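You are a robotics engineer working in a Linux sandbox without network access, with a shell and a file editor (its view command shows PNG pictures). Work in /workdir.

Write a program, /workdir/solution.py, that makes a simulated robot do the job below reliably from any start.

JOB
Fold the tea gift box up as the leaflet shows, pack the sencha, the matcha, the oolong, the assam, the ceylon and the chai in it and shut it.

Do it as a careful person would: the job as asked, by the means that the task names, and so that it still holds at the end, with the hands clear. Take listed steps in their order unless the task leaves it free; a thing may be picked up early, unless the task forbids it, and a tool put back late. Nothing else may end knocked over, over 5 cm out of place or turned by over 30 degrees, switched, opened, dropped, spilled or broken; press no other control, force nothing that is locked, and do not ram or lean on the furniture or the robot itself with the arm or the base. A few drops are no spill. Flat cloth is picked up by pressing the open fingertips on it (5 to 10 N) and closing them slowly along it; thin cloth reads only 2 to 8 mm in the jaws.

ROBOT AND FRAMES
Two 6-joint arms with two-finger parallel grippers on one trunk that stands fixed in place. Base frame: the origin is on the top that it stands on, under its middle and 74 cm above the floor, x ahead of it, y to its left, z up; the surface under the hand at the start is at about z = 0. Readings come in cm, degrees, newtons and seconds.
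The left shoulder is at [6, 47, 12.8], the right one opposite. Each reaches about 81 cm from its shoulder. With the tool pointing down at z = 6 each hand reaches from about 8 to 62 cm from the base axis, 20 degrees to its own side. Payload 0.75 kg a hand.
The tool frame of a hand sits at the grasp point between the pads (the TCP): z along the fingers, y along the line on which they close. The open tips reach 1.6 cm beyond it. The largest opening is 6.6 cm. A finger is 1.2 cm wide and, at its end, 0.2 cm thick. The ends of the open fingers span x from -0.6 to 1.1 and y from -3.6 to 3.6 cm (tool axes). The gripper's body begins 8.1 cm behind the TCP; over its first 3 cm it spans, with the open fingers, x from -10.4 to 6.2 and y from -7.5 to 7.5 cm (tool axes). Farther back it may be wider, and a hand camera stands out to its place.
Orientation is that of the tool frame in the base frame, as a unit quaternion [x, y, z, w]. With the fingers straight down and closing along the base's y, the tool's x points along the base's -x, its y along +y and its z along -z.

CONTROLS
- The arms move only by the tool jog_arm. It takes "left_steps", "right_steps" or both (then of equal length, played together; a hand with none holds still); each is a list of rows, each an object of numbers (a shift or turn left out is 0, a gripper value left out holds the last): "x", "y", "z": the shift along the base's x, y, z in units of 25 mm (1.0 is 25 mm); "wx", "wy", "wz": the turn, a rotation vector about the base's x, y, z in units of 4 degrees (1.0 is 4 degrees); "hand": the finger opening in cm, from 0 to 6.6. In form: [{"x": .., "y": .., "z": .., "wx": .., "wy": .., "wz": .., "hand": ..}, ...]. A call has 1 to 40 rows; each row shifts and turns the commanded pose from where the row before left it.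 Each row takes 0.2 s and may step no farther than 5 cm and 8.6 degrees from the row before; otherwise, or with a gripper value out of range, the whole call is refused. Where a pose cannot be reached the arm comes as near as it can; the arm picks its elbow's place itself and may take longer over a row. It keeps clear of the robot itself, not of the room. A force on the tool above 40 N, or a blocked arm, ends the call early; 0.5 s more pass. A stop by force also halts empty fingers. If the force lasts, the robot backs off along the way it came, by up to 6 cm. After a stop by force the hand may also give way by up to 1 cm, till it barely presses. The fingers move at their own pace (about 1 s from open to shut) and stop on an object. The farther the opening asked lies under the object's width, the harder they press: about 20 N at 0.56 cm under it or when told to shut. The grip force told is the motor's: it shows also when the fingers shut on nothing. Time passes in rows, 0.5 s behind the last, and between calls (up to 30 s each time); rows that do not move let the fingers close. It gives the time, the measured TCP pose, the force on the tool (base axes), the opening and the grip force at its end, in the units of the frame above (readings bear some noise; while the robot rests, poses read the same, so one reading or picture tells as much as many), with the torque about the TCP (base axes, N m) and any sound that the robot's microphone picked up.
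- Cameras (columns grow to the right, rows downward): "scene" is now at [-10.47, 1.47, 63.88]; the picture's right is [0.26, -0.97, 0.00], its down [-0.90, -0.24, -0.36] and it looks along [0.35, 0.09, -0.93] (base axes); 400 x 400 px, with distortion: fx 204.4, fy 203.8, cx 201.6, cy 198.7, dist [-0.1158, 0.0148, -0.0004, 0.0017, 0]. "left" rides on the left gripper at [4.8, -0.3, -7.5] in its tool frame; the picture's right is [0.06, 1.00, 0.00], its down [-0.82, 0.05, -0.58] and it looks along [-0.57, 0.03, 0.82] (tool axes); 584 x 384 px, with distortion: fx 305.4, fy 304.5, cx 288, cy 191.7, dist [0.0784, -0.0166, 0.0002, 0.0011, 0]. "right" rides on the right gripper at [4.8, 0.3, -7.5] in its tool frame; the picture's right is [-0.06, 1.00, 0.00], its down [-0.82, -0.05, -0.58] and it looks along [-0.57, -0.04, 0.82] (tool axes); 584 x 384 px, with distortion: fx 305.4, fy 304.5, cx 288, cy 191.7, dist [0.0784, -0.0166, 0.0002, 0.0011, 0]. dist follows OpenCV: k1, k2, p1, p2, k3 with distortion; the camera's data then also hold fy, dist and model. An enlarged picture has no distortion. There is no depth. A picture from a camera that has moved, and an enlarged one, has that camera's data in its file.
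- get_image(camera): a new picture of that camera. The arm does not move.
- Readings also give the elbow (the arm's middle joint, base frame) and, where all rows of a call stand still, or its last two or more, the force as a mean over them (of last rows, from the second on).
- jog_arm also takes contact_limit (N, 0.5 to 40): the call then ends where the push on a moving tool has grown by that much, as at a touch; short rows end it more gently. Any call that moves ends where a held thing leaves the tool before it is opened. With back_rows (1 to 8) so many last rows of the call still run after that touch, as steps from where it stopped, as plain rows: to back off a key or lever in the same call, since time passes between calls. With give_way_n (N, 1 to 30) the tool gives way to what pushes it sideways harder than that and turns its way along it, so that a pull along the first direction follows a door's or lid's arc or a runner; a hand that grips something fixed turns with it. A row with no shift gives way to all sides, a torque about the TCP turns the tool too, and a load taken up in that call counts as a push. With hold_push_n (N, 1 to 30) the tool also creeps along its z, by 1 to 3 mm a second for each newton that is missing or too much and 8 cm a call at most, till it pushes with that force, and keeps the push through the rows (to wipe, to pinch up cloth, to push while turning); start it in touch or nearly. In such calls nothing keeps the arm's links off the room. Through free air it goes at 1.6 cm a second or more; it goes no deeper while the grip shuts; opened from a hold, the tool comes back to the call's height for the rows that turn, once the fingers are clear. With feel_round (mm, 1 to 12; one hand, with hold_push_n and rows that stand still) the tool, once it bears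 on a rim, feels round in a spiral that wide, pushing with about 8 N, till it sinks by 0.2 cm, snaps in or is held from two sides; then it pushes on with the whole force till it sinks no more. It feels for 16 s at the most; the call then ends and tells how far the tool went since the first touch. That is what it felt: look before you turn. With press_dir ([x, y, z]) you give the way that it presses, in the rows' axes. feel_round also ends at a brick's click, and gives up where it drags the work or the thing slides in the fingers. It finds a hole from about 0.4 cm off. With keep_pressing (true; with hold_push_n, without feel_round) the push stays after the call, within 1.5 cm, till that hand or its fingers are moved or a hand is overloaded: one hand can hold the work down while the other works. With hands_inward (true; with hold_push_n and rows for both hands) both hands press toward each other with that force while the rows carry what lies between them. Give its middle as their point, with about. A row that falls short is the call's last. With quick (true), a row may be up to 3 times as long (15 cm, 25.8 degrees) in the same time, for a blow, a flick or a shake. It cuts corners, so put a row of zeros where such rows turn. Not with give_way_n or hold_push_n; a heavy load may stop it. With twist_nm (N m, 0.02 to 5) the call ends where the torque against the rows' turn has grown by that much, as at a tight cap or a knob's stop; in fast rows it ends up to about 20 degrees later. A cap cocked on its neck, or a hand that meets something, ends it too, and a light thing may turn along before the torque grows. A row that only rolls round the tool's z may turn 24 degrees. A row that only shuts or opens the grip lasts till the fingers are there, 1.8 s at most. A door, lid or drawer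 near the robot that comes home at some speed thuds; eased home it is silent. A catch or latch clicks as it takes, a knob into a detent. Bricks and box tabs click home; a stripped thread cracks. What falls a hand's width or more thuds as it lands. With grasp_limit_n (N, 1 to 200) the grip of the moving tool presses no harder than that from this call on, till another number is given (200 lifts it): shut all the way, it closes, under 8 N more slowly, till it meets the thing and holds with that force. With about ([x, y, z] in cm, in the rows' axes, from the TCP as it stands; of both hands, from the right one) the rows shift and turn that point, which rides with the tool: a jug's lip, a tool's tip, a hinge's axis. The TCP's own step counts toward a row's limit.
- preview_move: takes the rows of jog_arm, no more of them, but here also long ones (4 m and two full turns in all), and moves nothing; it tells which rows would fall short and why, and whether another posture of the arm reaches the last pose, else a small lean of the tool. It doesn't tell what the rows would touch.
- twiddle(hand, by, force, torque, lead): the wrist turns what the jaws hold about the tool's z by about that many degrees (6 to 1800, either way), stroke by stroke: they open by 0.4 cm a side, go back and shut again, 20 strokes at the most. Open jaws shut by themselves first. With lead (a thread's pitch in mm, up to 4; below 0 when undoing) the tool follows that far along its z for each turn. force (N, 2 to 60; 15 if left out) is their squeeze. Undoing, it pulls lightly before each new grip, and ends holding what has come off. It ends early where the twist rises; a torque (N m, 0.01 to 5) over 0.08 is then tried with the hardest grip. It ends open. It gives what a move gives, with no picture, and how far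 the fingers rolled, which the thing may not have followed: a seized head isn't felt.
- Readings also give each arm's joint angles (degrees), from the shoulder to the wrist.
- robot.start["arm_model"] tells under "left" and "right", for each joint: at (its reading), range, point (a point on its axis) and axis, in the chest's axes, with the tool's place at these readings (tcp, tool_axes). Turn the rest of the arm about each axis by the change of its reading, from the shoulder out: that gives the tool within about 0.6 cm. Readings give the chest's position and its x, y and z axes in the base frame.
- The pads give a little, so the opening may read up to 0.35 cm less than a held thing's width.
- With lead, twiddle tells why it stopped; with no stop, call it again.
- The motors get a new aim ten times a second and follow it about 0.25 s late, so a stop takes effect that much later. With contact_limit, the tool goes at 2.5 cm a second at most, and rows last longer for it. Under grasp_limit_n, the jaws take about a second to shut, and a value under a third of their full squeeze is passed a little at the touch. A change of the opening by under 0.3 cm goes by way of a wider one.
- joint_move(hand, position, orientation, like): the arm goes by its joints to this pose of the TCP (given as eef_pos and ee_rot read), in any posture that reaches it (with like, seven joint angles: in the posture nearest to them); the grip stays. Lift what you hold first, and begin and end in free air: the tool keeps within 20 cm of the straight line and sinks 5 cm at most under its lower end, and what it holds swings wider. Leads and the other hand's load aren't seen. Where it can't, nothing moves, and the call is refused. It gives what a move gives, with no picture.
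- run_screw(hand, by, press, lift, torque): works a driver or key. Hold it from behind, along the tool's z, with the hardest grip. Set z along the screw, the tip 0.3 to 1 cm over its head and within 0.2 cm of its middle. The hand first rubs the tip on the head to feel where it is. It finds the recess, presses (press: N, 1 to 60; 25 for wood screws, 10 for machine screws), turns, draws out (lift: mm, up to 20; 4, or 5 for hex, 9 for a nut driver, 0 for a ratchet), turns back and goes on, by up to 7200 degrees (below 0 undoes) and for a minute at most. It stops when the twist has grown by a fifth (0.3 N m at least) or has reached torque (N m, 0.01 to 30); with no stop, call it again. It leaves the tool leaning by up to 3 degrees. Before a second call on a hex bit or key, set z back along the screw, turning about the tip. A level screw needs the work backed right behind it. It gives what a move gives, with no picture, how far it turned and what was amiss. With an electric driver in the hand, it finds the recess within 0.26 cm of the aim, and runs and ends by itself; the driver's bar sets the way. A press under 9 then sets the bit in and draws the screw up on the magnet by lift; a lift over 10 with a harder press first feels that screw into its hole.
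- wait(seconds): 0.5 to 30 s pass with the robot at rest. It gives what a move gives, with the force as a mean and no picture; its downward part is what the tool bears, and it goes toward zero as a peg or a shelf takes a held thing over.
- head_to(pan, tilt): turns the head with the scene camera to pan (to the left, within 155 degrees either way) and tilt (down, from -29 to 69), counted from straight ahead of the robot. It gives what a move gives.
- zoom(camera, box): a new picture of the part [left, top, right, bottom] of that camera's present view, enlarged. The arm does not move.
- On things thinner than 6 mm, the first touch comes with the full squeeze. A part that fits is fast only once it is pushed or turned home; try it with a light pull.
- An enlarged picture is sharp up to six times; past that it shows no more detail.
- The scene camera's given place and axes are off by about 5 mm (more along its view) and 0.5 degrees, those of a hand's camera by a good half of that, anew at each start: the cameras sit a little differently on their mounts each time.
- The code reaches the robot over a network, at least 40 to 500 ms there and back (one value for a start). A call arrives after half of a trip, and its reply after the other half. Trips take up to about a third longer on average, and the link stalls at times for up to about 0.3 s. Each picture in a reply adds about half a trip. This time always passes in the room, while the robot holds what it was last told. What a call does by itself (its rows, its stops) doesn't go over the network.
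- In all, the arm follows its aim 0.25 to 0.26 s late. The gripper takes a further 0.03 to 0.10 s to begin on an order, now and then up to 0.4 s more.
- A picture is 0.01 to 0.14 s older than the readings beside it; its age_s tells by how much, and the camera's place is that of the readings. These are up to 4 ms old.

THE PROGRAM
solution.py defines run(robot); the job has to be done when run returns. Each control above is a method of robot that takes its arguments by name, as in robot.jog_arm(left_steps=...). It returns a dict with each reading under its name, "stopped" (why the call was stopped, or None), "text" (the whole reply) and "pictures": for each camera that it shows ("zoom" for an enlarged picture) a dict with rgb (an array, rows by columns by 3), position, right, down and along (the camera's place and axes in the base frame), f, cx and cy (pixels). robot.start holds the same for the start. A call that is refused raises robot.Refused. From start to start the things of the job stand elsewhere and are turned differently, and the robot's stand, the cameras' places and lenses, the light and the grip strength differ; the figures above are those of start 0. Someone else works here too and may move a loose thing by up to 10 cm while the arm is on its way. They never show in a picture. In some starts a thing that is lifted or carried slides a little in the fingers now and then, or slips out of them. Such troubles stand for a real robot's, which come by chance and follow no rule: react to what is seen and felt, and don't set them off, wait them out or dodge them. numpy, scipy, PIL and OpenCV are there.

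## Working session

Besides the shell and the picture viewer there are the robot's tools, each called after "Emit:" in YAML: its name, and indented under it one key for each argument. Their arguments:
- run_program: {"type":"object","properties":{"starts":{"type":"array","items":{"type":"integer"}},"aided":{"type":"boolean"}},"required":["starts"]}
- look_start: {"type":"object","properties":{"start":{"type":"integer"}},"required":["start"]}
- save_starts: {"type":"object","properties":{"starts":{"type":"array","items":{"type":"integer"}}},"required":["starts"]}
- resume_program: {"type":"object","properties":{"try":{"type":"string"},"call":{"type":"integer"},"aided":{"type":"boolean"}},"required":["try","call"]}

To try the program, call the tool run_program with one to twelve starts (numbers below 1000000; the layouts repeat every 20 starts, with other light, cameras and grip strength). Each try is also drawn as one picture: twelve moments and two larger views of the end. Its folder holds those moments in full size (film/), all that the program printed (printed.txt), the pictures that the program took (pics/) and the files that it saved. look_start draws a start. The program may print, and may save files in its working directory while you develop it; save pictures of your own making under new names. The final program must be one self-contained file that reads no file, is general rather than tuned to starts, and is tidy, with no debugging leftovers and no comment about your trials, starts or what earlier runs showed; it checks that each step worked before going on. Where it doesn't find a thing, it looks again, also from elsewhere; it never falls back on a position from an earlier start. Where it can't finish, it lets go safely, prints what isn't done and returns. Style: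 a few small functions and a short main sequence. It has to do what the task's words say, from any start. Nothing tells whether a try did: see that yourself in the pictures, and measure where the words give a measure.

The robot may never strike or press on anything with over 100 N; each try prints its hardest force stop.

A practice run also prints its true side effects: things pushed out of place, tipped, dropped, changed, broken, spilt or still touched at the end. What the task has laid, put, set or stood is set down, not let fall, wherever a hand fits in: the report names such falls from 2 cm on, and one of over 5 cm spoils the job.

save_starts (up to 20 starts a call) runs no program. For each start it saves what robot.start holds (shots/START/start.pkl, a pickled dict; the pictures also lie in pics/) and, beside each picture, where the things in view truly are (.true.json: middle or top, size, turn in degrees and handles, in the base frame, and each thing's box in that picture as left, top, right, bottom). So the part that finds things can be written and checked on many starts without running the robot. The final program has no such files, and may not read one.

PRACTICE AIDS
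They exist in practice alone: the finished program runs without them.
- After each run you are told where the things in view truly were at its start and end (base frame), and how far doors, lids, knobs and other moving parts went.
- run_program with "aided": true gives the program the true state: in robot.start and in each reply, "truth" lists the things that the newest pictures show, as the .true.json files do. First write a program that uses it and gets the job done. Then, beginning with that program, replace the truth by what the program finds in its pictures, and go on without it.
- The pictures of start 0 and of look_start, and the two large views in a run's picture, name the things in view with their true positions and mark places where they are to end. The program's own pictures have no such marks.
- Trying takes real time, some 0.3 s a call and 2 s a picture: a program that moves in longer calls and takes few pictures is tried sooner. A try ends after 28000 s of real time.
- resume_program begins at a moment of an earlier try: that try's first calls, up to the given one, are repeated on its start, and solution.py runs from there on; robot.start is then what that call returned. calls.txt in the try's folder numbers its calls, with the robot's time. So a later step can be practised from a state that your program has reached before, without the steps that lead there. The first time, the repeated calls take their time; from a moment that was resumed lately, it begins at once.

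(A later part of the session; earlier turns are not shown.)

Emit:
run_program:
  starts: [0,1,2,3,4,6,7,8,12,15]
  aided: true

```text
start 0: the program ran to its end; ended at 684 s after 283 calls; force stops 0; side effects: none; picture: runs/069_start0/film.png
truly, at the start (base frame, cm): tea gift box middle [16.6, 12.4, 0.2], turned -92.0 degrees; sencha middle [3.8, 29.4, 1.0], turned -82.0 degrees; tea gift box inside top [16.7, 12.4, 0.3], turned -92.0 degrees; matcha middle [5.5, -12.2, 1.0], turned -81.0 degrees; oolong middle [11.9, 30.7, 1.0], turned -87.0 degrees; assam middle [12.4, -15.6, 1.0], turned -68.0 degrees; ceylon middle [22.6, 30.3, 1.0], turned -87.0 degrees; chai middle [21.3, -9.7, 1.0], turned -67.0 degrees; tea gift box left back ear middle [25.7, 22.5, 0.2], turned to 0.0 degrees (shut 90.0, open 0.0); tea gift box left lid wing middle [34.4, 21.2, 0.2], turned to 0.0 degrees (shut 90.0, open 0.0); orange t-shirt middle [41.0, 52.3, 2.2], its own corners (two of the hem, then the upper outer ends) [[38.7, 57.3, 0.3], [41.6, 51.9, 0.2], [34.8, 49.1, 0.1], [52.5, 56.7, 0.2]], the middle of its top edge [44.5, 47.8, 0.2], 22% lying open; tea gift box left side middle [16.9, 22.8, 0.2], turned to -0.0 degrees (shut 90.0, open 0.0); tea gift box back wall middle [25.5, 12.1, 0.2], turned to 0.0 degrees (shut 90.0, open 0.0); tea gift box lid middle [33.9, 11.8, 0.2], turned to 0.0 degrees (shut 90.0, open 0.0); tea gift box left front ear middle [7.7, 23.0, 0.2], turned to -0.0 degrees (shut 90.0, open 0.0); tea gift box lid flap middle [41.8, 11.6, 0.2], turned to -0.1 degrees (shut 90.0, open 0.0)
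truly, at the end (base frame, cm): tea gift box middle [12.7, 9.4, 0.2], turned -103.0 degrees; tea gift box inside top [12.9, 9.4, 0.3], turned -103.0 degrees; tea gift box left side middle [14.5, 17.4, 2.4], turned to 89.7 degrees (shut 90.0, open 0.0); tea gift box left lid wing middle [14.9, 16.7, 2.7], turned to 93.8 degrees (shut 90.0, open 0.0); orange t-shirt middle [41.0, 52.3, 2.2], its own corners (two of the hem, then the upper outer ends) [[38.7, 57.3, 0.3], [41.6, 51.9, 0.2], [34.8, 49.1, 0.1], [52.5, 56.7, 0.2]], the middle of its top edge [44.5, 47.8, 0.2], 22% lying open; tea gift box lid middle [13.4, 9.3, 4.4], turned to 95.2 degrees (shut 90.0, open 0.0); tea gift box back wall middle [19.3, 7.9, 2.4], turned to 87.4 degrees (shut 90.0, open 0.0); tea gift box right back ear middle [17.6, 2.5, 2.4], turned to 89.6 degrees (shut 90.0, open 0.0); tea gift box wall top middle [6.5, 10.8, 4.7], turned to 87.2 degrees (shut 90.0, open 0.0); tea gift box lid flap middle [7.3, 10.6, 2.3], turned to 84.4 degrees (shut 90.0, open 0.0); tea gift box inner wall middle [6.9, 10.7, 2.5], turned to 91.8 degrees (shut 90.0, open 0.0); tea gift box right side middle [10.9, 1.4, 2.4], turned to 89.7 degrees (shut 90.0, open 0.0); tea gift box right lid wing middle [11.5, 1.9, 2.7], turned to 95.7 degrees (shut 90.0, open 0.0); tea gift box front wall middle [6.2, 10.9, 2.4], turned to 89.4 degrees (shut 90.0, open 0.0); box leaflet middle [54.4, 10.6, 13.3], turned -95.0 degrees; teal shorts middle [16.4, 70.5, 1.8], its own corners (two of the hem, then the upper outer ends) [[10.8, 71.4, 0.1], [20.5, 72.1, 0.1], [27.8, 71.3, 0.2], [20.8, 67.9, 0.1]], the middle of its top edge [28.2, 65.2, 0.6], 41% lying open
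truly, parts that move: tea gift box left back ear turns from 90 (shut) to 0 (open) degrees: 0 at the start, -33.7 to 94.7 on the way, 89.6 at the end; tea gift box left lid wing turns from 90 (shut) to 0 (open) degrees: 0 at the start, 0 to 166.8 on the way, 93.8 at the end; tea gift box left side turns from 90 (shut) to 0 (open) degrees: -0 at the start, -0 to 148.1 on the way, 89.7 at the end; tea gift box back wall turns from 90 (shut) to 0 (open) degrees: 0 at the start, -3.3 to 90.7 on the way, 87.4 at the end; tea gift box lid turns from 90 (shut) to 0 (open) degrees: 0 at the start, -1.1 to 95.2 on the way, 95.2 at the end; tea gift box left front ear turns from 90 (shut) to 0 (open) degrees: -0 at the start, -33.6 to 114.6 on the way, 89.6 at the end; tea gift box lid flap turns from 90 (shut) to 0 (open) degrees: -0.1 at the start, -0.1 to 114.2 on the way, 84.4 at the end; tea gift box right side turns from 90 (shut) to 0 (open) degrees: -0 at the start, -0 to 144.6 on the way, 89.7 at the end

start 1: the program ran to its end; ended at 716 s after 290 calls; force stops 0; side effects: none; picture: runs/069_start1/film.png
truly, at the start (base frame, cm): tea gift box middle [16.7, 9.0, 0.2], turned -87.0 degrees; sencha middle [6.4, 29.3, 1.0], turned -135.0 degrees; tea gift box inside top [16.9, 9.0, 0.3], turned -87.0 degrees; matcha middle [4.8, -11.7, 1.0], turned -106.0 degrees; oolong middle [15.0, 28.7, 1.0], turned -110.0 degrees; assam middle [11.3, -13.6, 1.0], turned -99.0 degrees; ceylon middle [24.8, 28.7, 1.0], turned -88.0 degrees; chai middle [21.3, -14.9, 1.0], turned -101.0 degrees; orange t-shirt middle [41.0, 52.3, 2.2], its own corners (two of the hem, then the upper outer ends) [[38.7, 57.3, 0.3], [41.6, 51.9, 0.2], [34.8, 49.1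, 0.1], [52.5, 56.7, 0.2]], the middle of its top edge [44.5, 47.8, 0.2], 22% lying open; tea gift box left lid wing middle [33.8, 19.3, 0.2], turned to 0.0 degrees (shut 90.0, open 0.0); tea gift box left back ear middle [25.0, 19.9, 0.2], turned to 0.0 degrees (shut 90.0, open 0.0); tea gift box left side middle [16.1, 19.4, 0.2], turned to -0.0 degrees (shut 90.0, open 0.0); tea gift box lid middle [34.0, 9.9, 0.2], turned to 0.0 degrees (shut 90.0, open 0.0); box leaflet middle [52.8, 10.9, 13.4], turned -87.0 degrees; tea gift box lid flap middle [41.9, 10.4, 0.2], turned to -0.1 degrees (shut 90.0, open 0.0); tea gift box back wall middle [25.6, 9.5, 0.2], turned to 0.0 degrees (shut 90.0, open 0.0)
truly, at the end (base frame, cm): tea gift box middle [12.6, 10.9, 0.2], turned -105.0 degrees; tea gift box inside top [12.8, 10.9, 0.3], turned -105.0 degrees; tea gift box left side middle [14.6, 18.8, 2.4], turned to 89.7 degrees (shut 90.0, open 0.0); tea gift box left lid wing middle [15.0, 18.2, 2.8], turned to 93.6 degrees (shut 90.0, open 0.0); orange t-shirt middle [41.0, 52.3, 2.2], its own corners (two of the hem, then the upper outer ends) [[38.7, 57.3, 0.3], [41.6, 51.9, 0.2], [34.8, 49.1, 0.1], [52.5, 56.7, 0.2]], the middle of its top edge [44.5, 47.8, 0.2], 22% lying open; tea gift box lid middle [13.3, 10.8, 4.4], turned to 94.4 degrees (shut 90.0, open 0.0); tea gift box back wall middle [19.1, 9.2, 2.4], turned to 87.4 degrees (shut 90.0, open 0.0); tea gift box wall top middle [6.4, 12.5, 4.7], turned to 85.0 degrees (shut 90.0, open 0.0); tea gift box lid flap middle [7.2, 12.3, 2.4], turned to 85.2 degrees (shut 90.0, open 0.0); tea gift box inner wall middle [6.8, 12.4, 2.5], turned to 94.1 degrees (shut 90.0, open 0.0); tea gift box front wall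 middle [6.1, 12.6, 2.4], turned to 89.4 degrees (shut 90.0, open 0.0); tea gift box right back ear middle [17.3, 3.9, 2.4], turned to 90.5 degrees (shut 90.0, open 0.0); tea gift box right side middle [10.5, 3.0, 2.4], turned to 89.7 degrees (shut 90.0, open 0.0); tea gift box right lid wing middle [11.2, 3.5, 2.8], turned to 94.5 degrees (shut 90.0, open 0.0); box leaflet middle [52.7, 11.3, 13.3], turned -90.0 degrees; teal shorts middle [16.4, 70.5, 1.8], its own corners (two of the hem, then the upper outer ends) [[10.8, 71.4, 0.1], [20.5, 72.1, 0.1], [27.8, 71.3, 0.2], [20.8, 67.9, 0.1]], the middle of its top edge [28.2, 65.2, 0.6], 41% lying open
truly, parts that move: tea gift box left lid wing turns from 90 (shut) to 0 (open) degrees: 0 at the start, 0 to 166 on the way, 93.6 at the end; tea gift box left back ear turns from 90 (shut) to 0 (open) degrees: 0 at the start, -33.6 to 94.2 on the way, 90.6 at the end; tea gift box left side turns from 90 (shut) to 0 (open) degrees: -0 at the start, -0 to 148.1 on the way, 89.7 at the end; tea gift box lid turns from 90 (shut) to 0 (open) degrees: 0 at the start, -1 to 94.4 on the way, 94.4 at the end; tea gift box lid flap turns from 90 (shut) to 0 (open) degrees: -0.1 at the start, -0.1 to 124.4 on the way, 85.2 at the end; tea gift box back wall turns from 90 (shut) to 0 (open) degrees: 0 at the start, -3.6 to 90.7 on the way, 87.4 at the end; tea gift box right side turns from 90 (shut) to 0 (open) degrees: -0 at the start, -0 to 140.3 on the way, 89.7 at the end; tea gift box left front ear turns from 90 (shut) to 0 (open) degrees: -0 at the start, -33.6 to 114.8 on the way, 89.6 at the end

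start 2: the program ran to its end; ended at 605 s after 295 calls; force stops 0; side effects: none; picture: runs/069_start2/film.png
truly, at the start (base frame, cm): tea gift box middle [16.7, 5.4, 0.2], turned -91.0 degrees; sencha middle [5.3, 26.4, 1.0], turned -97.0 degrees; tea gift box inside top [16.8, 5.4, 0.3], turned -91.0 degrees; matcha middle [4.4, -10.5, 1.0], turned -111.0 degrees; oolong middle [12.0, 27.4, 1.0], turned -90.0 degrees; assam middle [10.9, -14.1, 1.0], turned -83.0 degrees; ceylon middle [23.8, 27.2, 1.0], turned -76.0 degrees; chai middle [21.9, -13.2, 1.0], turned -77.0 degrees; tea gift box back wall middle [25.6, 5.2, 0.2], turned to 0.0 degrees (shut 90.0, open 0.0); tea gift box right back ear middle [25.3, -5.2, 0.2], turned to 0.0 degrees (shut 90.0, open 0.0); tea gift box lid middle [34.0, 5.0, 0.2], turned to 0.0 degrees (shut 90.0, open 0.0); tea gift box right lid wing middle [34.1, -4.4, 0.2], turned to 0.0 degrees (shut 90.0, open 0.0); tea gift box right side middle [16.5, -5.0, 0.2], turned to -0.0 degrees (shut 90.0, open 0.0); tea gift box lid flap middle [41.9, 4.9, 0.2], turned to -0.1 degrees (shut 90.0, open 0.0); tea gift box left lid wing middle [34.5, 14.4, 0.2], turned to 0.0 degrees (shut 90.0, open 0.0); tea gift box left back ear middle [25.8, 15.6, 0.2], turned to 0.0 degrees (shut 90.0, open 0.0)
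truly, at the end (base frame, cm): tea gift box middle [13.5, 8.0, 0.2], turned -107.0 degrees; tea gift box inside top [13.7, 7.9, 0.3], turned -107.0 degrees; tea gift box left side middle [15.9, 15.8, 2.4], turned to 89.7 degrees (shut 90.0, open 0.0); tea gift box left lid wing middle [16.2, 15.1, 2.7], turned to 93.4 degrees (shut 90.0, open 0.0); orange t-shirt middle [41.0, 52.3, 2.2], its own corners (two of the hem, then the upper outer ends) [[38.7, 57.3, 0.3], [41.6, 51.9, 0.2], [34.8, 49.1, 0.1], [52.5, 56.7, 0.2]], the middle of its top edge [44.5, 47.8, 0.2], 22% lying open; tea gift box lid middle [14.2, 7.8, 4.4], turned to 95.0 degrees (shut 90.0, open 0.0); tea gift box right back ear middle [18.0, 0.8, 2.4], turned to 89.6 degrees (shut 90.0, open 0.0); tea gift box back wall middle [20.0, 6.0, 2.4], turned to 87.4 degrees (shut 90.0, open 0.0); tea gift box wall top middle [7.4, 9.8, 4.7], turned to 87.5 degrees (shut 90.0, open 0.0); tea gift box right lid wing middle [11.8, 0.6, 2.7], turned to 95.1 degrees (shut 90.0, open 0.0); tea gift box right side middle [11.2, 0.2, 2.4], turned to 89.7 degrees (shut 90.0, open 0.0); tea gift box lid flap middle [8.2, 9.6, 2.3], turned to 84.6 degrees (shut 90.0, open 0.0); tea gift box inner wall middle [7.8, 9.7, 2.5], turned to 91.6 degrees (shut 90.0, open 0.0); tea gift box front wall middle [7.1, 9.9, 2.4], turned to 89.4 degrees (shut 90.0, open 0.0); box leaflet middle [53.1, 5.8, 13.3], turned -99.0 degrees; teal shorts middle [16.4, 70.5, 1.8], its own corners (two of the hem, then the upper outer ends) [[10.8, 71.4, 0.1], [20.5, 72.1, 0.1], [27.8, 71.3, 0.2], [20.8, 67.9, 0.1]], the middle of its top edge [28.2, 65.2, 0.6], 41% lying open
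truly, parts that move: tea gift box back wall turns from 90 (shut) to 0 (open) degrees: 0 at the start, -3.6 to 90.7 on the way, 87.4 at the end; tea gift box right back ear turns from 90 (shut) to 0 (open) degrees: 0 at the start, -20.1 to 93.6 on the way, 89.6 at the end; tea gift box lid turns from 90 (shut) to 0 (open) degrees: 0 at the start, -0.5 to 95 on the way, 95 at the end; tea gift box right lid wing turns from 90 (shut) to 0 (open) degrees: 0 at the start, 0 to 172 on the way, 95.1 at the end; tea gift box right side turns from 90 (shut) to 0 (open) degrees: -0 at the start, -0 to 143.4 on the way, 89.7 at the end; tea gift box lid flap turns from 90 (shut) to 0 (open) degrees: -0.1 at the start, -0.1 to 114.9 on the way, 84.6 at the end; tea gift box left lid wing turns from 90 (shut) to 0 (open) degrees: 0 at the start, 0 to 167.4 on the way, 93.4 at the end; tea gift box left back ear turns from 90 (shut) to 0 (open) degrees: 0 at the start, -26.4 to 94.6 on the way, 89.8 at the end

start 3: the program ran to its end; ended at 616 s after 283 calls; force stops 0; side effects: none; picture: runs/069_start3/film.png
truly, at the start (base frame, cm): tea gift box middle [16.7, 10.5, 0.2], turned -98.0 degrees; sencha middle [2.3, 25.8, 1.0], turned -123.0 degrees; tea gift box inside top [16.9, 10.5, 0.3], turned -98.0 degrees; matcha middle [7.5, -11.5, 1.0], turned -82.0 degrees; oolong middle [14.7, 29.8, 1.0], turned -76.0 degrees; assam middle [13.6, -12.5, 1.0], turned -77.0 degrees; ceylon middle [22.4, 29.1, 1.0], turned -108.0 degrees; chai middle [23.2, -11.6, 1.0], turned -100.0 degrees; orange t-shirt middle [41.0, 52.3, 2.2], its own corners (two of the hem, then the upper outer ends) [[38.7, 57.3, 0.3], [41.6, 51.9, 0.2], [34.8, 49.1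, 0.1], [52.5, 56.7, 0.2]], the middle of its top edge [44.5, 47.8, 0.2], 22% lying open; tea gift box left back ear middle [27.0, 19.6, 0.2], turned to 0.0 degrees (shut 90.0, open 0.0); tea gift box left side middle [18.2, 20.8, 0.2], turned to -0.0 degrees (shut 90.0, open 0.0); tea gift box left lid wing middle [35.5, 17.3, 0.2], turned to 0.0 degrees (shut 90.0, open 0.0); tea gift box left front ear middle [9.1, 22.1, 0.2], turned to -0.0 degrees (shut 90.0, open 0.0); tea gift box back wall middle [25.5, 9.3, 0.2], turned to 0.0 degrees (shut 90.0, open 0.0); tea gift box lid middle [33.9, 8.1, 0.2], turned to 0.0 degrees (shut 90.0, open 0.0); teal shorts middle [16.4, 70.5, 1.8], its own corners (two of the hem, then the upper outer ends) [[10.8, 71.4, 0.1], [20.5, 72.1, 0.1], [27.8, 71.3, 0.2], [20.8, 67.9, 0.1]], the middle of its top edge [28.2, 65.2, 0.6], 41% lying open
truly, at the end (base frame, cm): tea gift box middle [13.7, 7.8, 0.2], turned -101.0 degrees; tea gift box inside top [13.8, 7.7, 0.3], turned -101.0 degrees; tea gift box left side middle [15.2, 15.8, 2.4], turned to 89.6 degrees (shut 90.0, open 0.0); tea gift box left lid wing middle [15.6, 15.2, 2.8], turned to 92.4 degrees (shut 90.0, open 0.0); orange t-shirt middle [41.0, 52.3, 2.2], its own corners (two of the hem, then the upper outer ends) [[38.7, 57.3, 0.3], [41.6, 51.9, 0.2], [34.8, 49.1, 0.1], [52.5, 56.7, 0.2]], the middle of its top edge [44.5, 47.8, 0.2], 22% lying open; tea gift box right back ear middle [18.9, 1.1, 2.4], turned to 89.4 degrees (shut 90.0, open 0.0); tea gift box lid middle [14.4, 7.6, 4.4], turned to 94.6 degrees (shut 90.0, open 0.0); tea gift box back wall middle [20.3, 6.5, 2.4], turned to 87.3 degrees (shut 90.0, open 0.0); tea gift box right side middle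 [12.2, -0.3, 2.4], turned to 89.6 degrees (shut 90.0, open 0.0); tea gift box right lid wing middle [12.8, 0.3, 2.8], turned to 95.8 degrees (shut 90.0, open 0.0); tea gift box wall top middle [7.4, 9.0, 4.7], turned to 86.1 degrees (shut 90.0, open 0.0); tea gift box lid flap middle [8.3, 8.8, 2.4], turned to 85.0 degrees (shut 90.0, open 0.0); tea gift box inner wall middle [7.8, 8.9, 2.5], turned to 93.0 degrees (shut 90.0, open 0.0); tea gift box front wall middle [7.1, 9.0, 2.4], turned to 89.4 degrees (shut 90.0, open 0.0); box leaflet middle [54.3, 7.1, 13.3], turned -102.0 degrees; teal shorts middle [16.4, 70.5, 1.8], its own corners (two of the hem, then the upper outer ends) [[10.8, 71.4, 0.1], [20.5, 72.1, 0.1], [27.8, 71.3, 0.2], [20.8, 67.9, 0.1]], the middle of its top edge [28.2, 65.2, 0.6], 41% lying open
truly, parts that move: tea gift box left back ear turns from 90 (shut) to 0 (open) degrees: 0 at the start, -28.7 to 94.6 on the way, 89.4 at the end; tea gift box left side turns from 90 (shut) to 0 (open) degrees: -0 at the start, -0 to 147 on the way, 89.6 at the end; tea gift box left lid wing turns from 90 (shut) to 0 (open) degrees: 0 at the start, 0 to 165.6 on the way, 92.4 at the end; tea gift box left front ear turns from 90 (shut) to 0 (open) degrees: -0 at the start, -28.6 to 114.8 on the way, 89.6 at the end; tea gift box back wall turns from 90 (shut) to 0 (open) degrees: 0 at the start, -2.3 to 90.7 on the way, 87.3 at the end; tea gift box lid turns from 90 (shut) to 0 (open) degrees: 0 at the start, -0.8 to 94.6 on the way, 94.6 at the end; tea gift box right side turns from 90 (shut) to 0 (open) degrees: -0 at the start, -0 to 140.9 on the way, 89.6 at the end; tea gift box right front ear turns from 90 (shut) to 0 (open) degrees: -0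 at the start, -13.4 to 103.3 on the way, 89.6 at the end

start 4: the program ran to its end; ended at 631 s after 303 calls; force stops 0; side effects: none; picture: runs/069_start4/film.png
truly, at the start (base frame, cm): tea gift box middle [17.0, 12.6, 0.2], turned -99.0 degrees; sencha middle [3.3, 30.6, 1.0], turned -120.0 degrees; tea gift box inside top [17.2, 12.6, 0.3], turned -99.0 degrees; matcha middle [4.3, -11.2, 1.0], turned -93.0 degrees; oolong middle [14.0, 30.2, 1.0], turned -107.0 degrees; assam middle [11.0, -11.3, 1.0], turned -81.0 degrees; ceylon middle [22.3, 29.3, 1.0], turned -107.0 degrees; chai middle [19.3, -9.5, 1.0], turned -67.0 degrees; orange t-shirt middle [41.0, 52.3, 2.2], its own corners (two of the hem, then the upper outer ends) [[38.7, 57.3, 0.3], [41.6, 51.9, 0.2], [34.8, 49.1, 0.1], [52.5, 56.7, 0.2]], the middle of its top edge [44.5, 47.8, 0.2], 22% lying open; tea gift box left lid wing middle [35.9, 19.1, 0.2], turned to 0.0 degrees (shut 90.0, open 0.0); tea gift box left back ear middle [27.4, 21.5, 0.2], turned to 0.0 degrees (shut 90.0, open 0.0); tea gift box left side middle [18.7, 22.9, 0.2], turned to -0.0 degrees (shut 90.0, open 0.0); box leaflet middle [52.7, 6.8, 13.4], turned -99.0 degrees; tea gift box lid middle [34.1, 9.8, 0.2], turned to 0.0 degrees (shut 90.0, open 0.0); tea gift box back wall middle [25.8, 11.2, 0.2], turned to 0.0 degrees (shut 90.0, open 0.0); tea gift box lid flap middle [42.0, 8.6, 0.2], turned to -0.1 degrees (shut 90.0, open 0.0)
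truly, at the end (base frame, cm): tea gift box middle [13.1, 11.0, 0.2], turned -105.0 degrees; tea gift box inside top [13.3, 10.9, 0.3], turned -105.0 degrees; tea gift box left side middle [15.3, 18.8, 2.4], turned to 89.7 degrees (shut 90.0, open 0.0); tea gift box left lid wing middle [15.7, 18.3, 2.7], turned to 90.1 degrees (shut 90.0, open 0.0); orange t-shirt middle [41.0, 52.3, 2.2], its own corners (two of the hem, then the upper outer ends) [[38.7, 57.3, 0.3], [41.6, 51.9, 0.2], [34.8, 49.1, 0.1], [52.5, 56.7, 0.2]], the middle of its top edge [44.5, 47.8, 0.2], 22% lying open; tea gift box lid middle [13.8, 10.8, 4.4], turned to 95.1 degrees (shut 90.0, open 0.0); tea gift box back wall middle [19.7, 9.2, 2.4], turned to 87.4 degrees (shut 90.0, open 0.0); tea gift box wall top middle [7.0, 12.7, 4.7], turned to 85.5 degrees (shut 90.0, open 0.0); tea gift box lid flap middle [7.8, 12.4, 2.3], turned to 84.5 degrees (shut 90.0, open 0.0); tea gift box inner wall middle [7.4, 12.6, 2.5], turned to 93.6 degrees (shut 90.0, open 0.0); tea gift box front wall middle [6.7, 12.8, 2.4], turned to 89.4 degrees (shut 90.0, open 0.0); tea gift box right back ear middle [17.7, 3.9, 2.4], turned to 89.6 degrees (shut 90.0, open 0.0); tea gift box right lid wing middle [11.6, 3.4, 2.7], turned to 90.9 degrees (shut 90.0, open 0.0); tea gift box right side middle [11.0, 3.1, 2.4], turned to 89.7 degrees (shut 90.0, open 0.0); box leaflet middle [53.5, 8.5, 13.3], turned -103.0 degrees; teal shorts middle [16.4, 70.5, 1.8], its own corners (two of the hem, then the upper outer ends) [[10.8, 71.4, 0.1], [20.5, 72.1, 0.1], [27.8, 71.3, 0.2], [20.8, 67.9, 0.1]], the middle of its top edge [28.2, 65.2, 0.6], 41% lying open
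truly, parts that move: tea gift box left lid wing turns from 90 (shut) to 0 (open) degrees: 0 at the start, 0 to 162.2 on the way, 90.1 at the end; tea gift box left back ear turns from 90 (shut) to 0 (open) degrees: 0 at the start, -28.1 to 94.3 on the way, 89.7 at the end; tea gift box left side turns from 90 (shut) to 0 (open) degrees: -0 at the start, -0 to 146.8 on the way, 89.7 at the end; tea gift box lid turns from 90 (shut) to 0 (open) degrees: 0 at the start, -1 to 95.1 on the way, 95.1 at the end; tea gift box back wall turns from 90 (shut) to 0 (open) degrees: 0 at the start, -3.6 to 90.6 on the way, 87.4 at the end; tea gift box lid flap turns from 90 (shut) to 0 (open) degrees: -0.1 at the start, -0.1 to 114.6 on the way, 84.5 at the end; tea gift box right side turns from 90 (shut) to 0 (open) degrees: -0 at the start, -0 to 141.6 on the way, 89.7 at the end; tea gift box right front ear turns from 90 (shut) to 0 (open) degrees: -0 at the start, -15 to 104.3 on the way, 89.6 at the end

start 6: the program ran to its end; ended at 579 s after 278 calls; force stops 0; side effects: none; picture: runs/069_start6/film.png
truly, at the start (base frame, cm): tea gift box middle [16.9, 10.7, 0.2], turned -95.0 degrees; sencha middle [3.0, 26.8, 1.0], turned -63.0 degrees; tea gift box inside top [17.1, 10.7, 0.3], turned -95.0 degrees; matcha middle [3.5, -14.9, 1.0], turned -103.0 degrees; oolong middle [11.7, 28.1, 1.0], turned -81.0 degrees; assam middle [12.5, -12.1, 1.0], turned -74.0 degrees; ceylon middle [19.5, 28.7, 1.0], turned -100.0 degrees; chai middle [23.7, -11.3, 1.0], turned -108.0 degrees; tea gift box right back ear middle [24.8, -0.4, 0.2], turned to 0.0 degrees (shut 90.0, open 0.0); tea gift box right lid wing middle [33.6, -0.2, 0.2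], turned to 0.0 degrees (shut 90.0, open 0.0); tea gift box back wall middle [25.8, 9.9, 0.2], turned to 0.0 degrees (shut 90.0, open 0.0); tea gift box lid middle [34.2, 9.2, 0.2], turned to 0.0 degrees (shut 90.0, open 0.0); tea gift box right side middle [16.0, 0.3, 0.2], turned to -0.0 degrees (shut 90.0, open 0.0); tea gift box lid flap middle [42.1, 8.5, 0.2], turned to -0.1 degrees (shut 90.0, open 0.0); orange t-shirt middle [41.0, 52.3, 2.2], its own corners (two of the hem, then the upper outer ends) [[38.7, 57.3, 0.3], [41.6, 51.9, 0.2], [34.8, 49.1, 0.1], [52.5, 56.7, 0.2]], the middle of its top edge [44.5, 47.8, 0.2], 22% lying open; box leaflet middle [52.9, 7.5, 13.4], turned -95.0 degrees
truly, at the end (base frame, cm): tea gift box middle [13.2, 8.3, 0.2], turned -103.0 degrees; tea gift box inside top [13.4, 8.3, 0.3], turned -103.0 degrees; tea gift box left side middle [15.1, 16.3, 2.4], turned to 89.4 degrees (shut 90.0, open 0.0); tea gift box left lid wing middle [15.3, 15.6, 2.7], turned to 94.9 degrees (shut 90.0, open 0.0); orange t-shirt middle [41.0, 52.3, 2.2], its own corners (two of the hem, then the upper outer ends) [[38.7, 57.3, 0.3], [41.6, 51.9, 0.2], [34.8, 49.1, 0.1], [52.5, 56.7, 0.2]], the middle of its top edge [44.5, 47.8, 0.2], 22% lying open; tea gift box lid middle [13.8, 8.2, 4.4], turned to 93.3 degrees (shut 90.0, open 0.0); tea gift box back wall middle [19.8, 6.8, 2.4], turned to 89.1 degrees (shut 90.0, open 0.0); tea gift box right back ear middle [18.1, 1.4, 2.4], turned to 89.5 degrees (shut 90.0, open 0.0); tea gift box wall top middle [7.0, 9.7, 4.7], turned to 86.3 degrees (shut 90.0, open 0.0); tea gift box lid flap middle [7.8, 9.6, 2.3], turned to 86.7 degrees (shut 90.0, open 0.0); tea gift box inner wall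 middle [7.4, 9.7, 2.5], turned to 92.7 degrees (shut 90.0, open 0.0); tea gift box front wall middle [6.7, 9.8, 2.4], turned to 89.4 degrees (shut 90.0, open 0.0); tea gift box right side middle [11.4, 0.3, 2.4], turned to 89.4 degrees (shut 90.0, open 0.0); tea gift box right lid wing middle [11.9, 0.9, 2.7], turned to 95.8 degrees (shut 90.0, open 0.0); box leaflet middle [53.3, 7.6, 13.3], turned -99.0 degrees; teal shorts middle [16.4, 70.5, 1.8], its own corners (two of the hem, then the upper outer ends) [[10.8, 71.4, 0.1], [20.5, 72.1, 0.1], [27.8, 71.3, 0.2], [20.8, 67.9, 0.1]], the middle of its top edge [28.2, 65.2, 0.6], 41% lying open
truly, parts that move: tea gift box right back ear turns from 90 (shut) to 0 (open) degrees: 0 at the start, -18.3 to 95.2 on the way, 89.5 at the end; tea gift box right lid wing turns from 90 (shut) to 0 (open) degrees: 0 at the start, 0 to 172 on the way, 95.8 at the end; tea gift box back wall turns from 90 (shut) to 0 (open) degrees: 0 at the start, -2.3 to 90.7 on the way, 89.1 at the end; tea gift box lid turns from 90 (shut) to 0 (open) degrees: 0 at the start, -0.5 to 93.3 on the way, 93.3 at the end; tea gift box right side turns from 90 (shut) to 0 (open) degrees: -0 at the start, -0 to 142.8 on the way, 89.4 at the end; tea gift box lid flap turns from 90 (shut) to 0 (open) degrees: -0.1 at the start, -0.1 to 118.3 on the way, 86.7 at the end; tea gift box right front ear turns from 90 (shut) to 0 (open) degrees: -0 at the start, -18.3 to 115.9 on the way, 89.6 at the end; tea gift box left side turns from 90 (shut) to 0 (open) degrees: -0 at the start, -0 to 146.8 on the way, 89.4 at the end

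start 7: the program ran to its end; ended at 483 s after 190 calls; force stops 0; side effects: tea box front is still touched; picture: runs/069_start7/film.png
truly, at the start (base frame, cm): tea gift box middle [16.6, 5.7, 0.2], turned -84.0 degrees; sencha middle [3.4, 27.6, 1.0], turned -98.0 degrees; tea gift box inside top [16.8, 5.7, 0.3], turned -84.0 degrees; matcha middle [5.9, -13.3, 1.0], turned -79.0 degrees; oolong middle [10.5, 30.5, 1.0], turned -99.0 degrees; assam middle [14.9, -16.3, 1.0], turned -77.0 degrees; ceylon middle [24.3, 29.9, 1.0], turned -110.0 degrees; chai middle [23.1, -14.2, 1.0], turned -89.0 degrees; tea gift box left lid wing middle [33.1, 16.9, 0.2], turned to 0.0 degrees (shut 90.0, open 0.0); tea gift box left back ear middle [24.3, 17.0, 0.2], turned to 0.0 degrees (shut 90.0, open 0.0); tea gift box left side middle [15.5, 16.0, 0.2], turned to -0.0 degrees (shut 90.0, open 0.0); box leaflet middle [52.6, 9.5, 13.4], turned -84.0 degrees; tea gift box lid middle [33.9, 7.5, 0.2], turned to 0.0 degrees (shut 90.0, open 0.0); tea gift box back wall middle [25.5, 6.6, 0.2], turned to 0.0 degrees (shut 90.0, open 0.0); orange t-shirt middle [41.0, 52.3, 2.2], its own corners (two of the hem, then the upper outer ends) [[38.7, 57.3, 0.3], [41.6, 51.9, 0.2], [34.8, 49.1, 0.1], [52.5, 56.7, 0.2]], the middle of its top edge [44.5, 47.8, 0.2], 22% lying open; tea gift box lid flap middle [41.8, 8.3, 0.2], turned to -0.1 degrees (shut 90.0, open 0.0)
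truly, at the end (base frame, cm): tea gift box middle [11.5, 7.8, 1.6], turned -89.0 degrees; sencha middle [3.4, 30.1, 1.0], turned -79.0 degrees; tea gift box inside top [11.7, 7.8, 1.7], turned -89.0 degrees; matcha middle [5.9, -13.3, 1.0], turned -79.0 degrees; oolong middle [10.5, 30.5, 1.0], turned -99.0 degrees; assam middle [14.9, -16.3, 1.0], turned -77.0 degrees; ceylon middle [24.3, 29.9, 1.0], turned -110.0 degrees; chai middle [23.1, -14.2, 1.0], turned -89.0 degrees; tea gift box left lid wing middle [28.7, 17.6, 0.2], turned to 0.5 degrees (shut 90.0, open 0.0); tea gift box left back ear middle [17.9, 13.6, 2.5], turned to 93.5 degrees (shut 90.0, open 0.0); tea gift box left side middle [11.8, 16.0, 3.8], turned to 88.9 degrees (shut 90.0, open 0.0); orange t-shirt middle [41.0, 52.3, 2.2], its own corners (two of the hem, then the upper outer ends) [[38.7, 57.3, 0.3], [41.6, 51.9, 0.2], [34.8, 49.1, 0.1], [52.5, 56.7, 0.2]], the middle of its top edge [44.5, 47.8, 0.2], 22% lying open; tea gift box right lid wing middle [29.1, -1.2, 0.2], turned to 1.0 degrees (shut 90.0, open 0.0); tea gift box lid middle [28.6, 8.2, 0.2], turned to -0.1 degrees (shut 90.0, open 0.0); tea gift box back wall middle [20.2, 8.0, 0.2], turned to 12.5 degrees (shut 90.0, open 0.0); tea gift box right side middle [12.1, -0.3, 3.8], turned to 88.8 degrees (shut 90.0, open 0.0)
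truly, parts that move: tea gift box left lid wing turns from 90 (shut) to 0 (open) degrees: 0 at the start, 0 to 0.5 on the way, 0.5 at the end; tea gift box left back ear turns from 90 (shut) to 0 (open) degrees: 0 at the start, -31.8 to 95 on the way, 93.5 at the end; tea gift box left side turns from 90 (shut) to 0 (open) degrees: -0 at the start, -0 to 147.7 on the way, 88.9 at the end; tea gift box lid turns from 90 (shut) to 0 (open) degrees: 0 at the start, -3.6 to 8.9 on the way, -0.1 at the end; tea gift box back wall turns from 90 (shut) to 0 (open) degrees: 0 at the start, -1.8 to 38.5 on the way, 12.5 at the end; tea gift box lid flap turns from 90 (shut) to 0 (open) degrees: -0.1 at the start, -0.1 to 118.7 on the way, 65.8 at the end; tea gift box right side turns from 90 (shut) to 0 (open) degrees: -0 at the start, -0 to 142.5 on the way, 88.8 at the end; tea gift box right front ear turns from 90 (shut) to 0 (open) degrees: -0 at the start, -17.6 to 138.1 on the way, 89.6 at the end

start 8: the program ran to its end; ended at 429 s after 153 calls; force stops 0; side effects: none; picture: runs/069_start8/film.png
truly, at the start (base frame, cm): tea gift box middle [17.1, 5.5, 0.2], turned -86.0 degrees; sencha middle [2.6, 26.2, 1.0], turned -108.0 degrees; tea gift box inside top [17.2, 5.5, 0.3], turned -86.0 degrees; matcha middle [3.7, -11.7, 1.0], turned -113.0 degrees; oolong middle [10.8, 28.7, 1.0], turned -96.0 degrees; assam middle [14.5, -12.0, 1.0], turned -71.0 degrees; ceylon middle [19.0, 29.8, 1.0], turned -54.0 degrees; chai middle [21.1, -15.9, 1.0], turned -88.0 degrees; orange t-shirt middle [41.0, 52.3, 2.2], its own corners (two of the hem, then the upper outer ends) [[38.7, 57.3, 0.3], [41.6, 51.9, 0.2], [34.8, 49.1, 0.1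], [52.5, 56.7, 0.2]], the middle of its top edge [44.5, 47.8, 0.2], 22% lying open; tea gift box left back ear middle [25.1, 16.5, 0.2], turned to 0.0 degrees (shut 90.0, open 0.0); tea gift box left lid wing middle [33.9, 16.2, 0.2], turned to 0.0 degrees (shut 90.0, open 0.0); tea gift box left side middle [16.3, 15.9, 0.2], turned to -0.0 degrees (shut 90.0, open 0.0); tea gift box left front ear middle [7.1, 15.2, 0.2], turned to -0.0 degrees (shut 90.0, open 0.0); tea gift box lid middle [34.3, 6.8, 0.2], turned to 0.0 degrees (shut 90.0, open 0.0); tea gift box back wall middle [26.0, 6.2, 0.2], turned to 0.0 degrees (shut 90.0, open 0.0); box leaflet middle [53.1, 8.2, 13.4], turned -86.0 degrees
truly, at the end (base frame, cm): tea gift box middle [12.9, 4.9, 0.2], turned -92.0 degrees; sencha middle [2.7, 29.8, 1.0], turned -92.0 degrees; tea gift box inside top [13.0, 4.9, 0.3], turned -92.0 degrees; matcha middle [3.7, -11.7, 1.0], turned -113.0 degrees; oolong middle [10.8, 28.7, 1.0], turned -96.0 degrees; assam middle [14.5, -12.0, 1.0], turned -71.0 degrees; ceylon middle [19.0, 29.8, 1.0], turned -54.0 degrees; chai middle [21.1, -15.9, 1.0], turned -88.0 degrees; tea gift box right lid wing middle [29.6, -5.1, 3.6], turned to 1.4 degrees (shut 90.0, open 0.0); tea gift box left lid wing middle [30.3, 13.6, 3.6], turned to 0.6 degrees (shut 90.0, open 0.0); orange t-shirt middle [41.0, 52.3, 2.2], its own corners (two of the hem, then the upper outer ends) [[38.7, 57.3, 0.3], [41.6, 51.9, 0.2], [34.8, 49.1, 0.1], [52.5, 56.7, 0.2]], the middle of its top edge [44.5, 47.8, 0.2], 22% lying open; tea gift box right back ear middle [18.8, -1.0, 2.4], turned to 93.1 degrees (shut 90.0, open 0.0); tea gift box right side middle [12.6, -3.3, 2.4], turned to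 88.8 degrees (shut 90.0, open 0.0); tea gift box left side middle [13.2, 13.0, 2.4], turned to 89.0 degrees (shut 90.0, open 0.0); tea gift box left back ear middle [19.3, 10.3, 2.4], turned to 92.8 degrees (shut 90.0, open 0.0); tea gift box lid middle [29.7, 4.2, 3.5], turned to -1.2 degrees (shut 90.0, open 0.0)
truly, parts that move: tea gift box left back ear turns from 90 (shut) to 0 (open) degrees: 0 at the start, -30 to 94.3 on the way, 92.8 at the end; tea gift box left lid wing turns from 90 (shut) to 0 (open) degrees: 0 at the start, 0 to 0.7 on the way, 0.6 at the end; tea gift box left side turns from 90 (shut) to 0 (open) degrees: -0 at the start, -0 to 147.3 on the way, 89 at the end; tea gift box left front ear turns from 90 (shut) to 0 (open) degrees: -0 at the start, -29.9 to 115 on the way, 89.6 at the end; tea gift box lid turns from 90 (shut) to 0 (open) degrees: 0 at the start, -3.6 to 8.6 on the way, -1.2 at the end; tea gift box back wall turns from 90 (shut) to 0 (open) degrees: 0 at the start, -2.2 to 38.5 on the way, 18.7 at the end; tea gift box right side turns from 90 (shut) to 0 (open) degrees: -0 at the start, -0 to 140.6 on the way, 88.8 at the end; tea gift box right front ear turns from 90 (shut) to 0 (open) degrees: -0 at the start, -12.8 to 104.2 on the way, 89.6 at the end

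start 12: the program ran to its end; ended at 604 s after 301 calls; force stops 0; side effects: none; picture: runs/069_start12/film.png
truly, at the start (base frame, cm): tea gift box middle [16.9, 8.3, 0.2], turned -96.0 degrees; sencha middle [6.3, 29.7, 1.0], turned -136.0 degrees; tea gift box inside top [17.0, 8.3, 0.3], turned -96.0 degrees; matcha middle [6.0, -10.7, 1.0], turned -81.0 degrees; oolong middle [14.6, 30.6, 1.0], turned -64.0 degrees; assam middle [14.5, -9.8, 1.0], turned -93.0 degrees; ceylon middle [20.7, 26.6, 1.0], turned -86.0 degrees; chai middle [22.0, -12.4, 1.0], turned -82.0 degrees; tea gift box right back ear middle [24.5, -3.0, 0.2], turned to 0.0 degrees (shut 90.0, open 0.0); tea gift box right lid wing middle [33.3, -3.0, 0.2], turned to 0.0 degrees (shut 90.0, open 0.0); tea gift box back wall middle [25.7, 7.3, 0.2], turned to 0.0 degrees (shut 90.0, open 0.0); tea gift box lid middle [34.1, 6.4, 0.2], turned to 0.0 degrees (shut 90.0, open 0.0); tea gift box right side middle [15.7, -2.0, 0.2], turned to -0.0 degrees (shut 90.0, open 0.0); tea gift box lid flap middle [42.0, 5.5, 0.2], turned to -0.1 degrees (shut 90.0, open 0.0); box leaflet middle [52.8, 4.2, 13.4], turned -96.0 degrees; tea gift box left lid wing middle [35.4, 15.6, 0.2], turned to 0.0 degrees (shut 90.0, open 0.0)
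truly, at the end (base frame, cm): tea gift box middle [12.3, 10.8, 0.2], turned -102.0 degrees; tea gift box inside top [12.5, 10.8, 0.3], turned -102.0 degrees; tea gift box left side middle [14.0, 18.8, 2.4], turned to 89.7 degrees (shut 90.0, open 0.0); tea gift box left lid wing middle [14.3, 18.1, 2.7], turned to 94.4 degrees (shut 90.0, open 0.0); orange t-shirt middle [41.0, 52.4, 2.2], its own corners (two of the hem, then the upper outer ends) [[38.6, 57.4, 0.3], [41.6, 51.9, 0.2], [34.8, 49.1, 0.1], [52.5, 56.7, 0.2]], the middle of its top edge [44.5, 47.8, 0.2], 22% lying open; tea gift box back wall middle [18.9, 9.4, 2.4], turned to 87.4 degrees (shut 90.0, open 0.0); tea gift box lid middle [13.0, 10.7, 4.4], turned to 94.9 degrees (shut 90.0, open 0.0); tea gift box wall top middle [6.1, 12.1, 4.7], turned to 88.5 degrees (shut 90.0, open 0.0); tea gift box lid flap middle [6.9, 12.0, 2.4], turned to 84.8 degrees (shut 90.0, open 0.0); tea gift box inner wall middle [6.4, 12.0, 2.5], turned to 90.6 degrees (shut 90.0, open 0.0); tea gift box front wall middle [5.7, 12.2, 2.4], turned to 89.3 degrees (shut 90.0, open 0.0); tea gift box right back ear middle [17.3, 4.0, 2.4], turned to 90.1 degrees (shut 90.0, open 0.0); tea gift box right lid wing middle [11.2, 3.2, 2.7], turned to 91.1 degrees (shut 90.0, open 0.0); tea gift box right side middle [10.6, 2.8, 2.4], turned to 89.7 degrees (shut 90.0, open 0.0); teal shorts middle [16.3, 70.5, 1.8], its own corners (two of the hem, then the upper outer ends) [[10.8, 71.4, 0.1], [20.4, 72.1, 0.1], [27.8, 71.3, 0.2], [20.8, 67.9, 0.1]], the middle of its top edge [28.2, 65.2, 0.6], 41% lying open; box leaflet middle [52.4, 5.9, 13.3], turned -103.0 degrees
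truly, parts that move: tea gift box right back ear turns from 90 (shut) to 0 (open) degrees: 0 at the start, -18.4 to 93.1 on the way, 90.1 at the end; tea gift box right lid wing turns from 90 (shut) to 0 (open) degrees: 0 at the start, 0 to 172 on the way, 91.1 at the end; tea gift box back wall turns from 90 (shut) to 0 (open) degrees: 0 at the start, -2.6 to 90.6 on the way, 87.4 at the end; tea gift box lid turns from 90 (shut) to 0 (open) degrees: 0 at the start, -0.4 to 94.9 on the way, 94.9 at the end; tea gift box right side turns from 90 (shut) to 0 (open) degrees: -0 at the start, -0 to 142.8 on the way, 89.7 at the end; tea gift box lid flap turns from 90 (shut) to 0 (open) degrees: -0.1 at the start, -0.1 to 115.8 on the way, 84.8 at the end; tea gift box left lid wing turns from 90 (shut) to 0 (open) degrees: 0 at the start, 0 to 170 on the way, 94.4 at the end; tea gift box left side turns from 90 (shut) to 0 (open) degrees: -0 at the start, -0 to 148.8 on the way, 89.7 at the end

start 15: the program ran to its end; ended at 633 s after 286 calls; force stops 0; side effects: none; picture: runs/069_start15/film.png
truly, at the start (base frame, cm): tea gift box middle [16.7, 6.9, 0.2], turned -81.0 degrees; sencha middle [6.7, 29.8, 1.0], turned -87.0 degrees; tea gift box inside top [16.9, 7.0, 0.3], turned -81.0 degrees; matcha middle [3.1, -14.5, 1.0], turned -75.0 degrees; oolong middle [12.9, 30.8, 1.0], turned -99.0 degrees; assam middle [14.2, -16.1, 1.0], turned -87.0 degrees; ceylon middle [23.2, 27.3, 1.0], turned -66.0 degrees; chai middle [23.3, -11.9, 1.0], turned -90.0 degrees; tea gift box left lid wing middle [32.6, 19.0, 0.2], turned to 0.0 degrees (shut 90.0, open 0.0); orange t-shirt middle [41.0, 52.3, 2.2], its own corners (two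 of the hem, then the upper outer ends) [[38.7, 57.3, 0.3], [41.6, 51.9, 0.2], [34.8, 49.1, 0.1], [52.5, 56.7, 0.2]], the middle of its top edge [44.5, 47.8, 0.2], 22% lying open; tea gift box left back ear middle [23.8, 18.6, 0.2], turned to 0.0 degrees (shut 90.0, open 0.0); box leaflet middle [52.5, 12.7, 13.4], turned -81.0 degrees; tea gift box lid middle [33.9, 9.7, 0.2], turned to 0.0 degrees (shut 90.0, open 0.0); tea gift box lid flap middle [41.7, 11.0, 0.2], turned to -0.1 degrees (shut 90.0, open 0.0); tea gift box left side middle [15.1, 17.2, 0.2], turned to -0.0 degrees (shut 90.0, open 0.0); tea gift box back wall middle [25.6, 8.4, 0.2], turned to 0.0 degrees (shut 90.0, open 0.0)
truly, at the end (base frame, cm): tea gift box middle [12.4, 9.9, 0.2], turned -104.0 degrees; tea gift box inside top [12.6, 9.9, 0.3], turned -104.0 degrees; tea gift box left side middle [14.4, 17.8, 2.4], turned to 89.7 degrees (shut 90.0, open 0.0); tea gift box left lid wing middle [14.7, 17.1, 2.7], turned to 96.2 degrees (shut 90.0, open 0.0); orange t-shirt middle [41.0, 52.3, 2.2], its own corners (two of the hem, then the upper outer ends) [[38.7, 57.3, 0.3], [41.6, 51.9, 0.2], [34.8, 49.1, 0.1], [52.5, 56.7, 0.2]], the middle of its top edge [44.5, 47.8, 0.2], 22% lying open; tea gift box lid middle [13.1, 9.7, 4.4], turned to 94.8 degrees (shut 90.0, open 0.0); tea gift box back wall middle [19.0, 8.3, 2.4], turned to 87.5 degrees (shut 90.0, open 0.0); tea gift box right back ear middle [17.1, 2.9, 2.4], turned to 90.6 degrees (shut 90.0, open 0.0); tea gift box wall top middle [6.2, 11.4, 4.7], turned to 85.2 degrees (shut 90.0, open 0.0); tea gift box lid flap middle [7.0, 11.2, 2.4], turned to 84.9 degrees (shut 90.0, open 0.0); tea gift box inner wall middle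 [6.6, 11.3, 2.5], turned to 93.9 degrees (shut 90.0, open 0.0); tea gift box front wall middle [5.9, 11.5, 2.4], turned to 89.4 degrees (shut 90.0, open 0.0); tea gift box right lid wing middle [11.0, 2.3, 2.7], turned to 91.4 degrees (shut 90.0, open 0.0); tea gift box right side middle [10.4, 2.0, 2.4], turned to 89.7 degrees (shut 90.0, open 0.0); box leaflet middle [53.1, 12.6, 13.3], turned -85.0 degrees; teal shorts middle [16.4, 70.5, 1.8], its own corners (two of the hem, then the upper outer ends) [[10.8, 71.4, 0.1], [20.5, 72.1, 0.1], [27.8, 71.3, 0.2], [20.8, 67.9, 0.1]], the middle of its top edge [28.2, 65.2, 0.6], 41% lying open
truly, parts that move: tea gift box left lid wing turns from 90 (shut) to 0 (open) degrees: 0 at the start, 0 to 172 on the way, 96.2 at the end; tea gift box left back ear turns from 90 (shut) to 0 (open) degrees: 0 at the start, -42.5 to 94.6 on the way, 90.6 at the end; tea gift box lid turns from 90 (shut) to 0 (open) degrees: 0 at the start, -0.5 to 94.8 on the way, 94.8 at the end; tea gift box lid flap turns from 90 (shut) to 0 (open) degrees: -0.1 at the start, -0.1 to 114.6 on the way, 84.9 at the end; tea gift box left side turns from 90 (shut) to 0 (open) degrees: -0 at the start, -0 to 150.3 on the way, 89.7 at the end; tea gift box back wall turns from 90 (shut) to 0 (open) degrees: 0 at the start, -1.8 to 90.7 on the way, 87.5 at the end; tea gift box right side turns from 90 (shut) to 0 (open) degrees: -0 at the start, -0 to 142.3 on the way, 89.7 at the end; tea gift box right front ear turns from 90 (shut) to 0 (open) degrees: -0 at the start, -17.1 to 104.2 on the way, 89.6 at the end
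```

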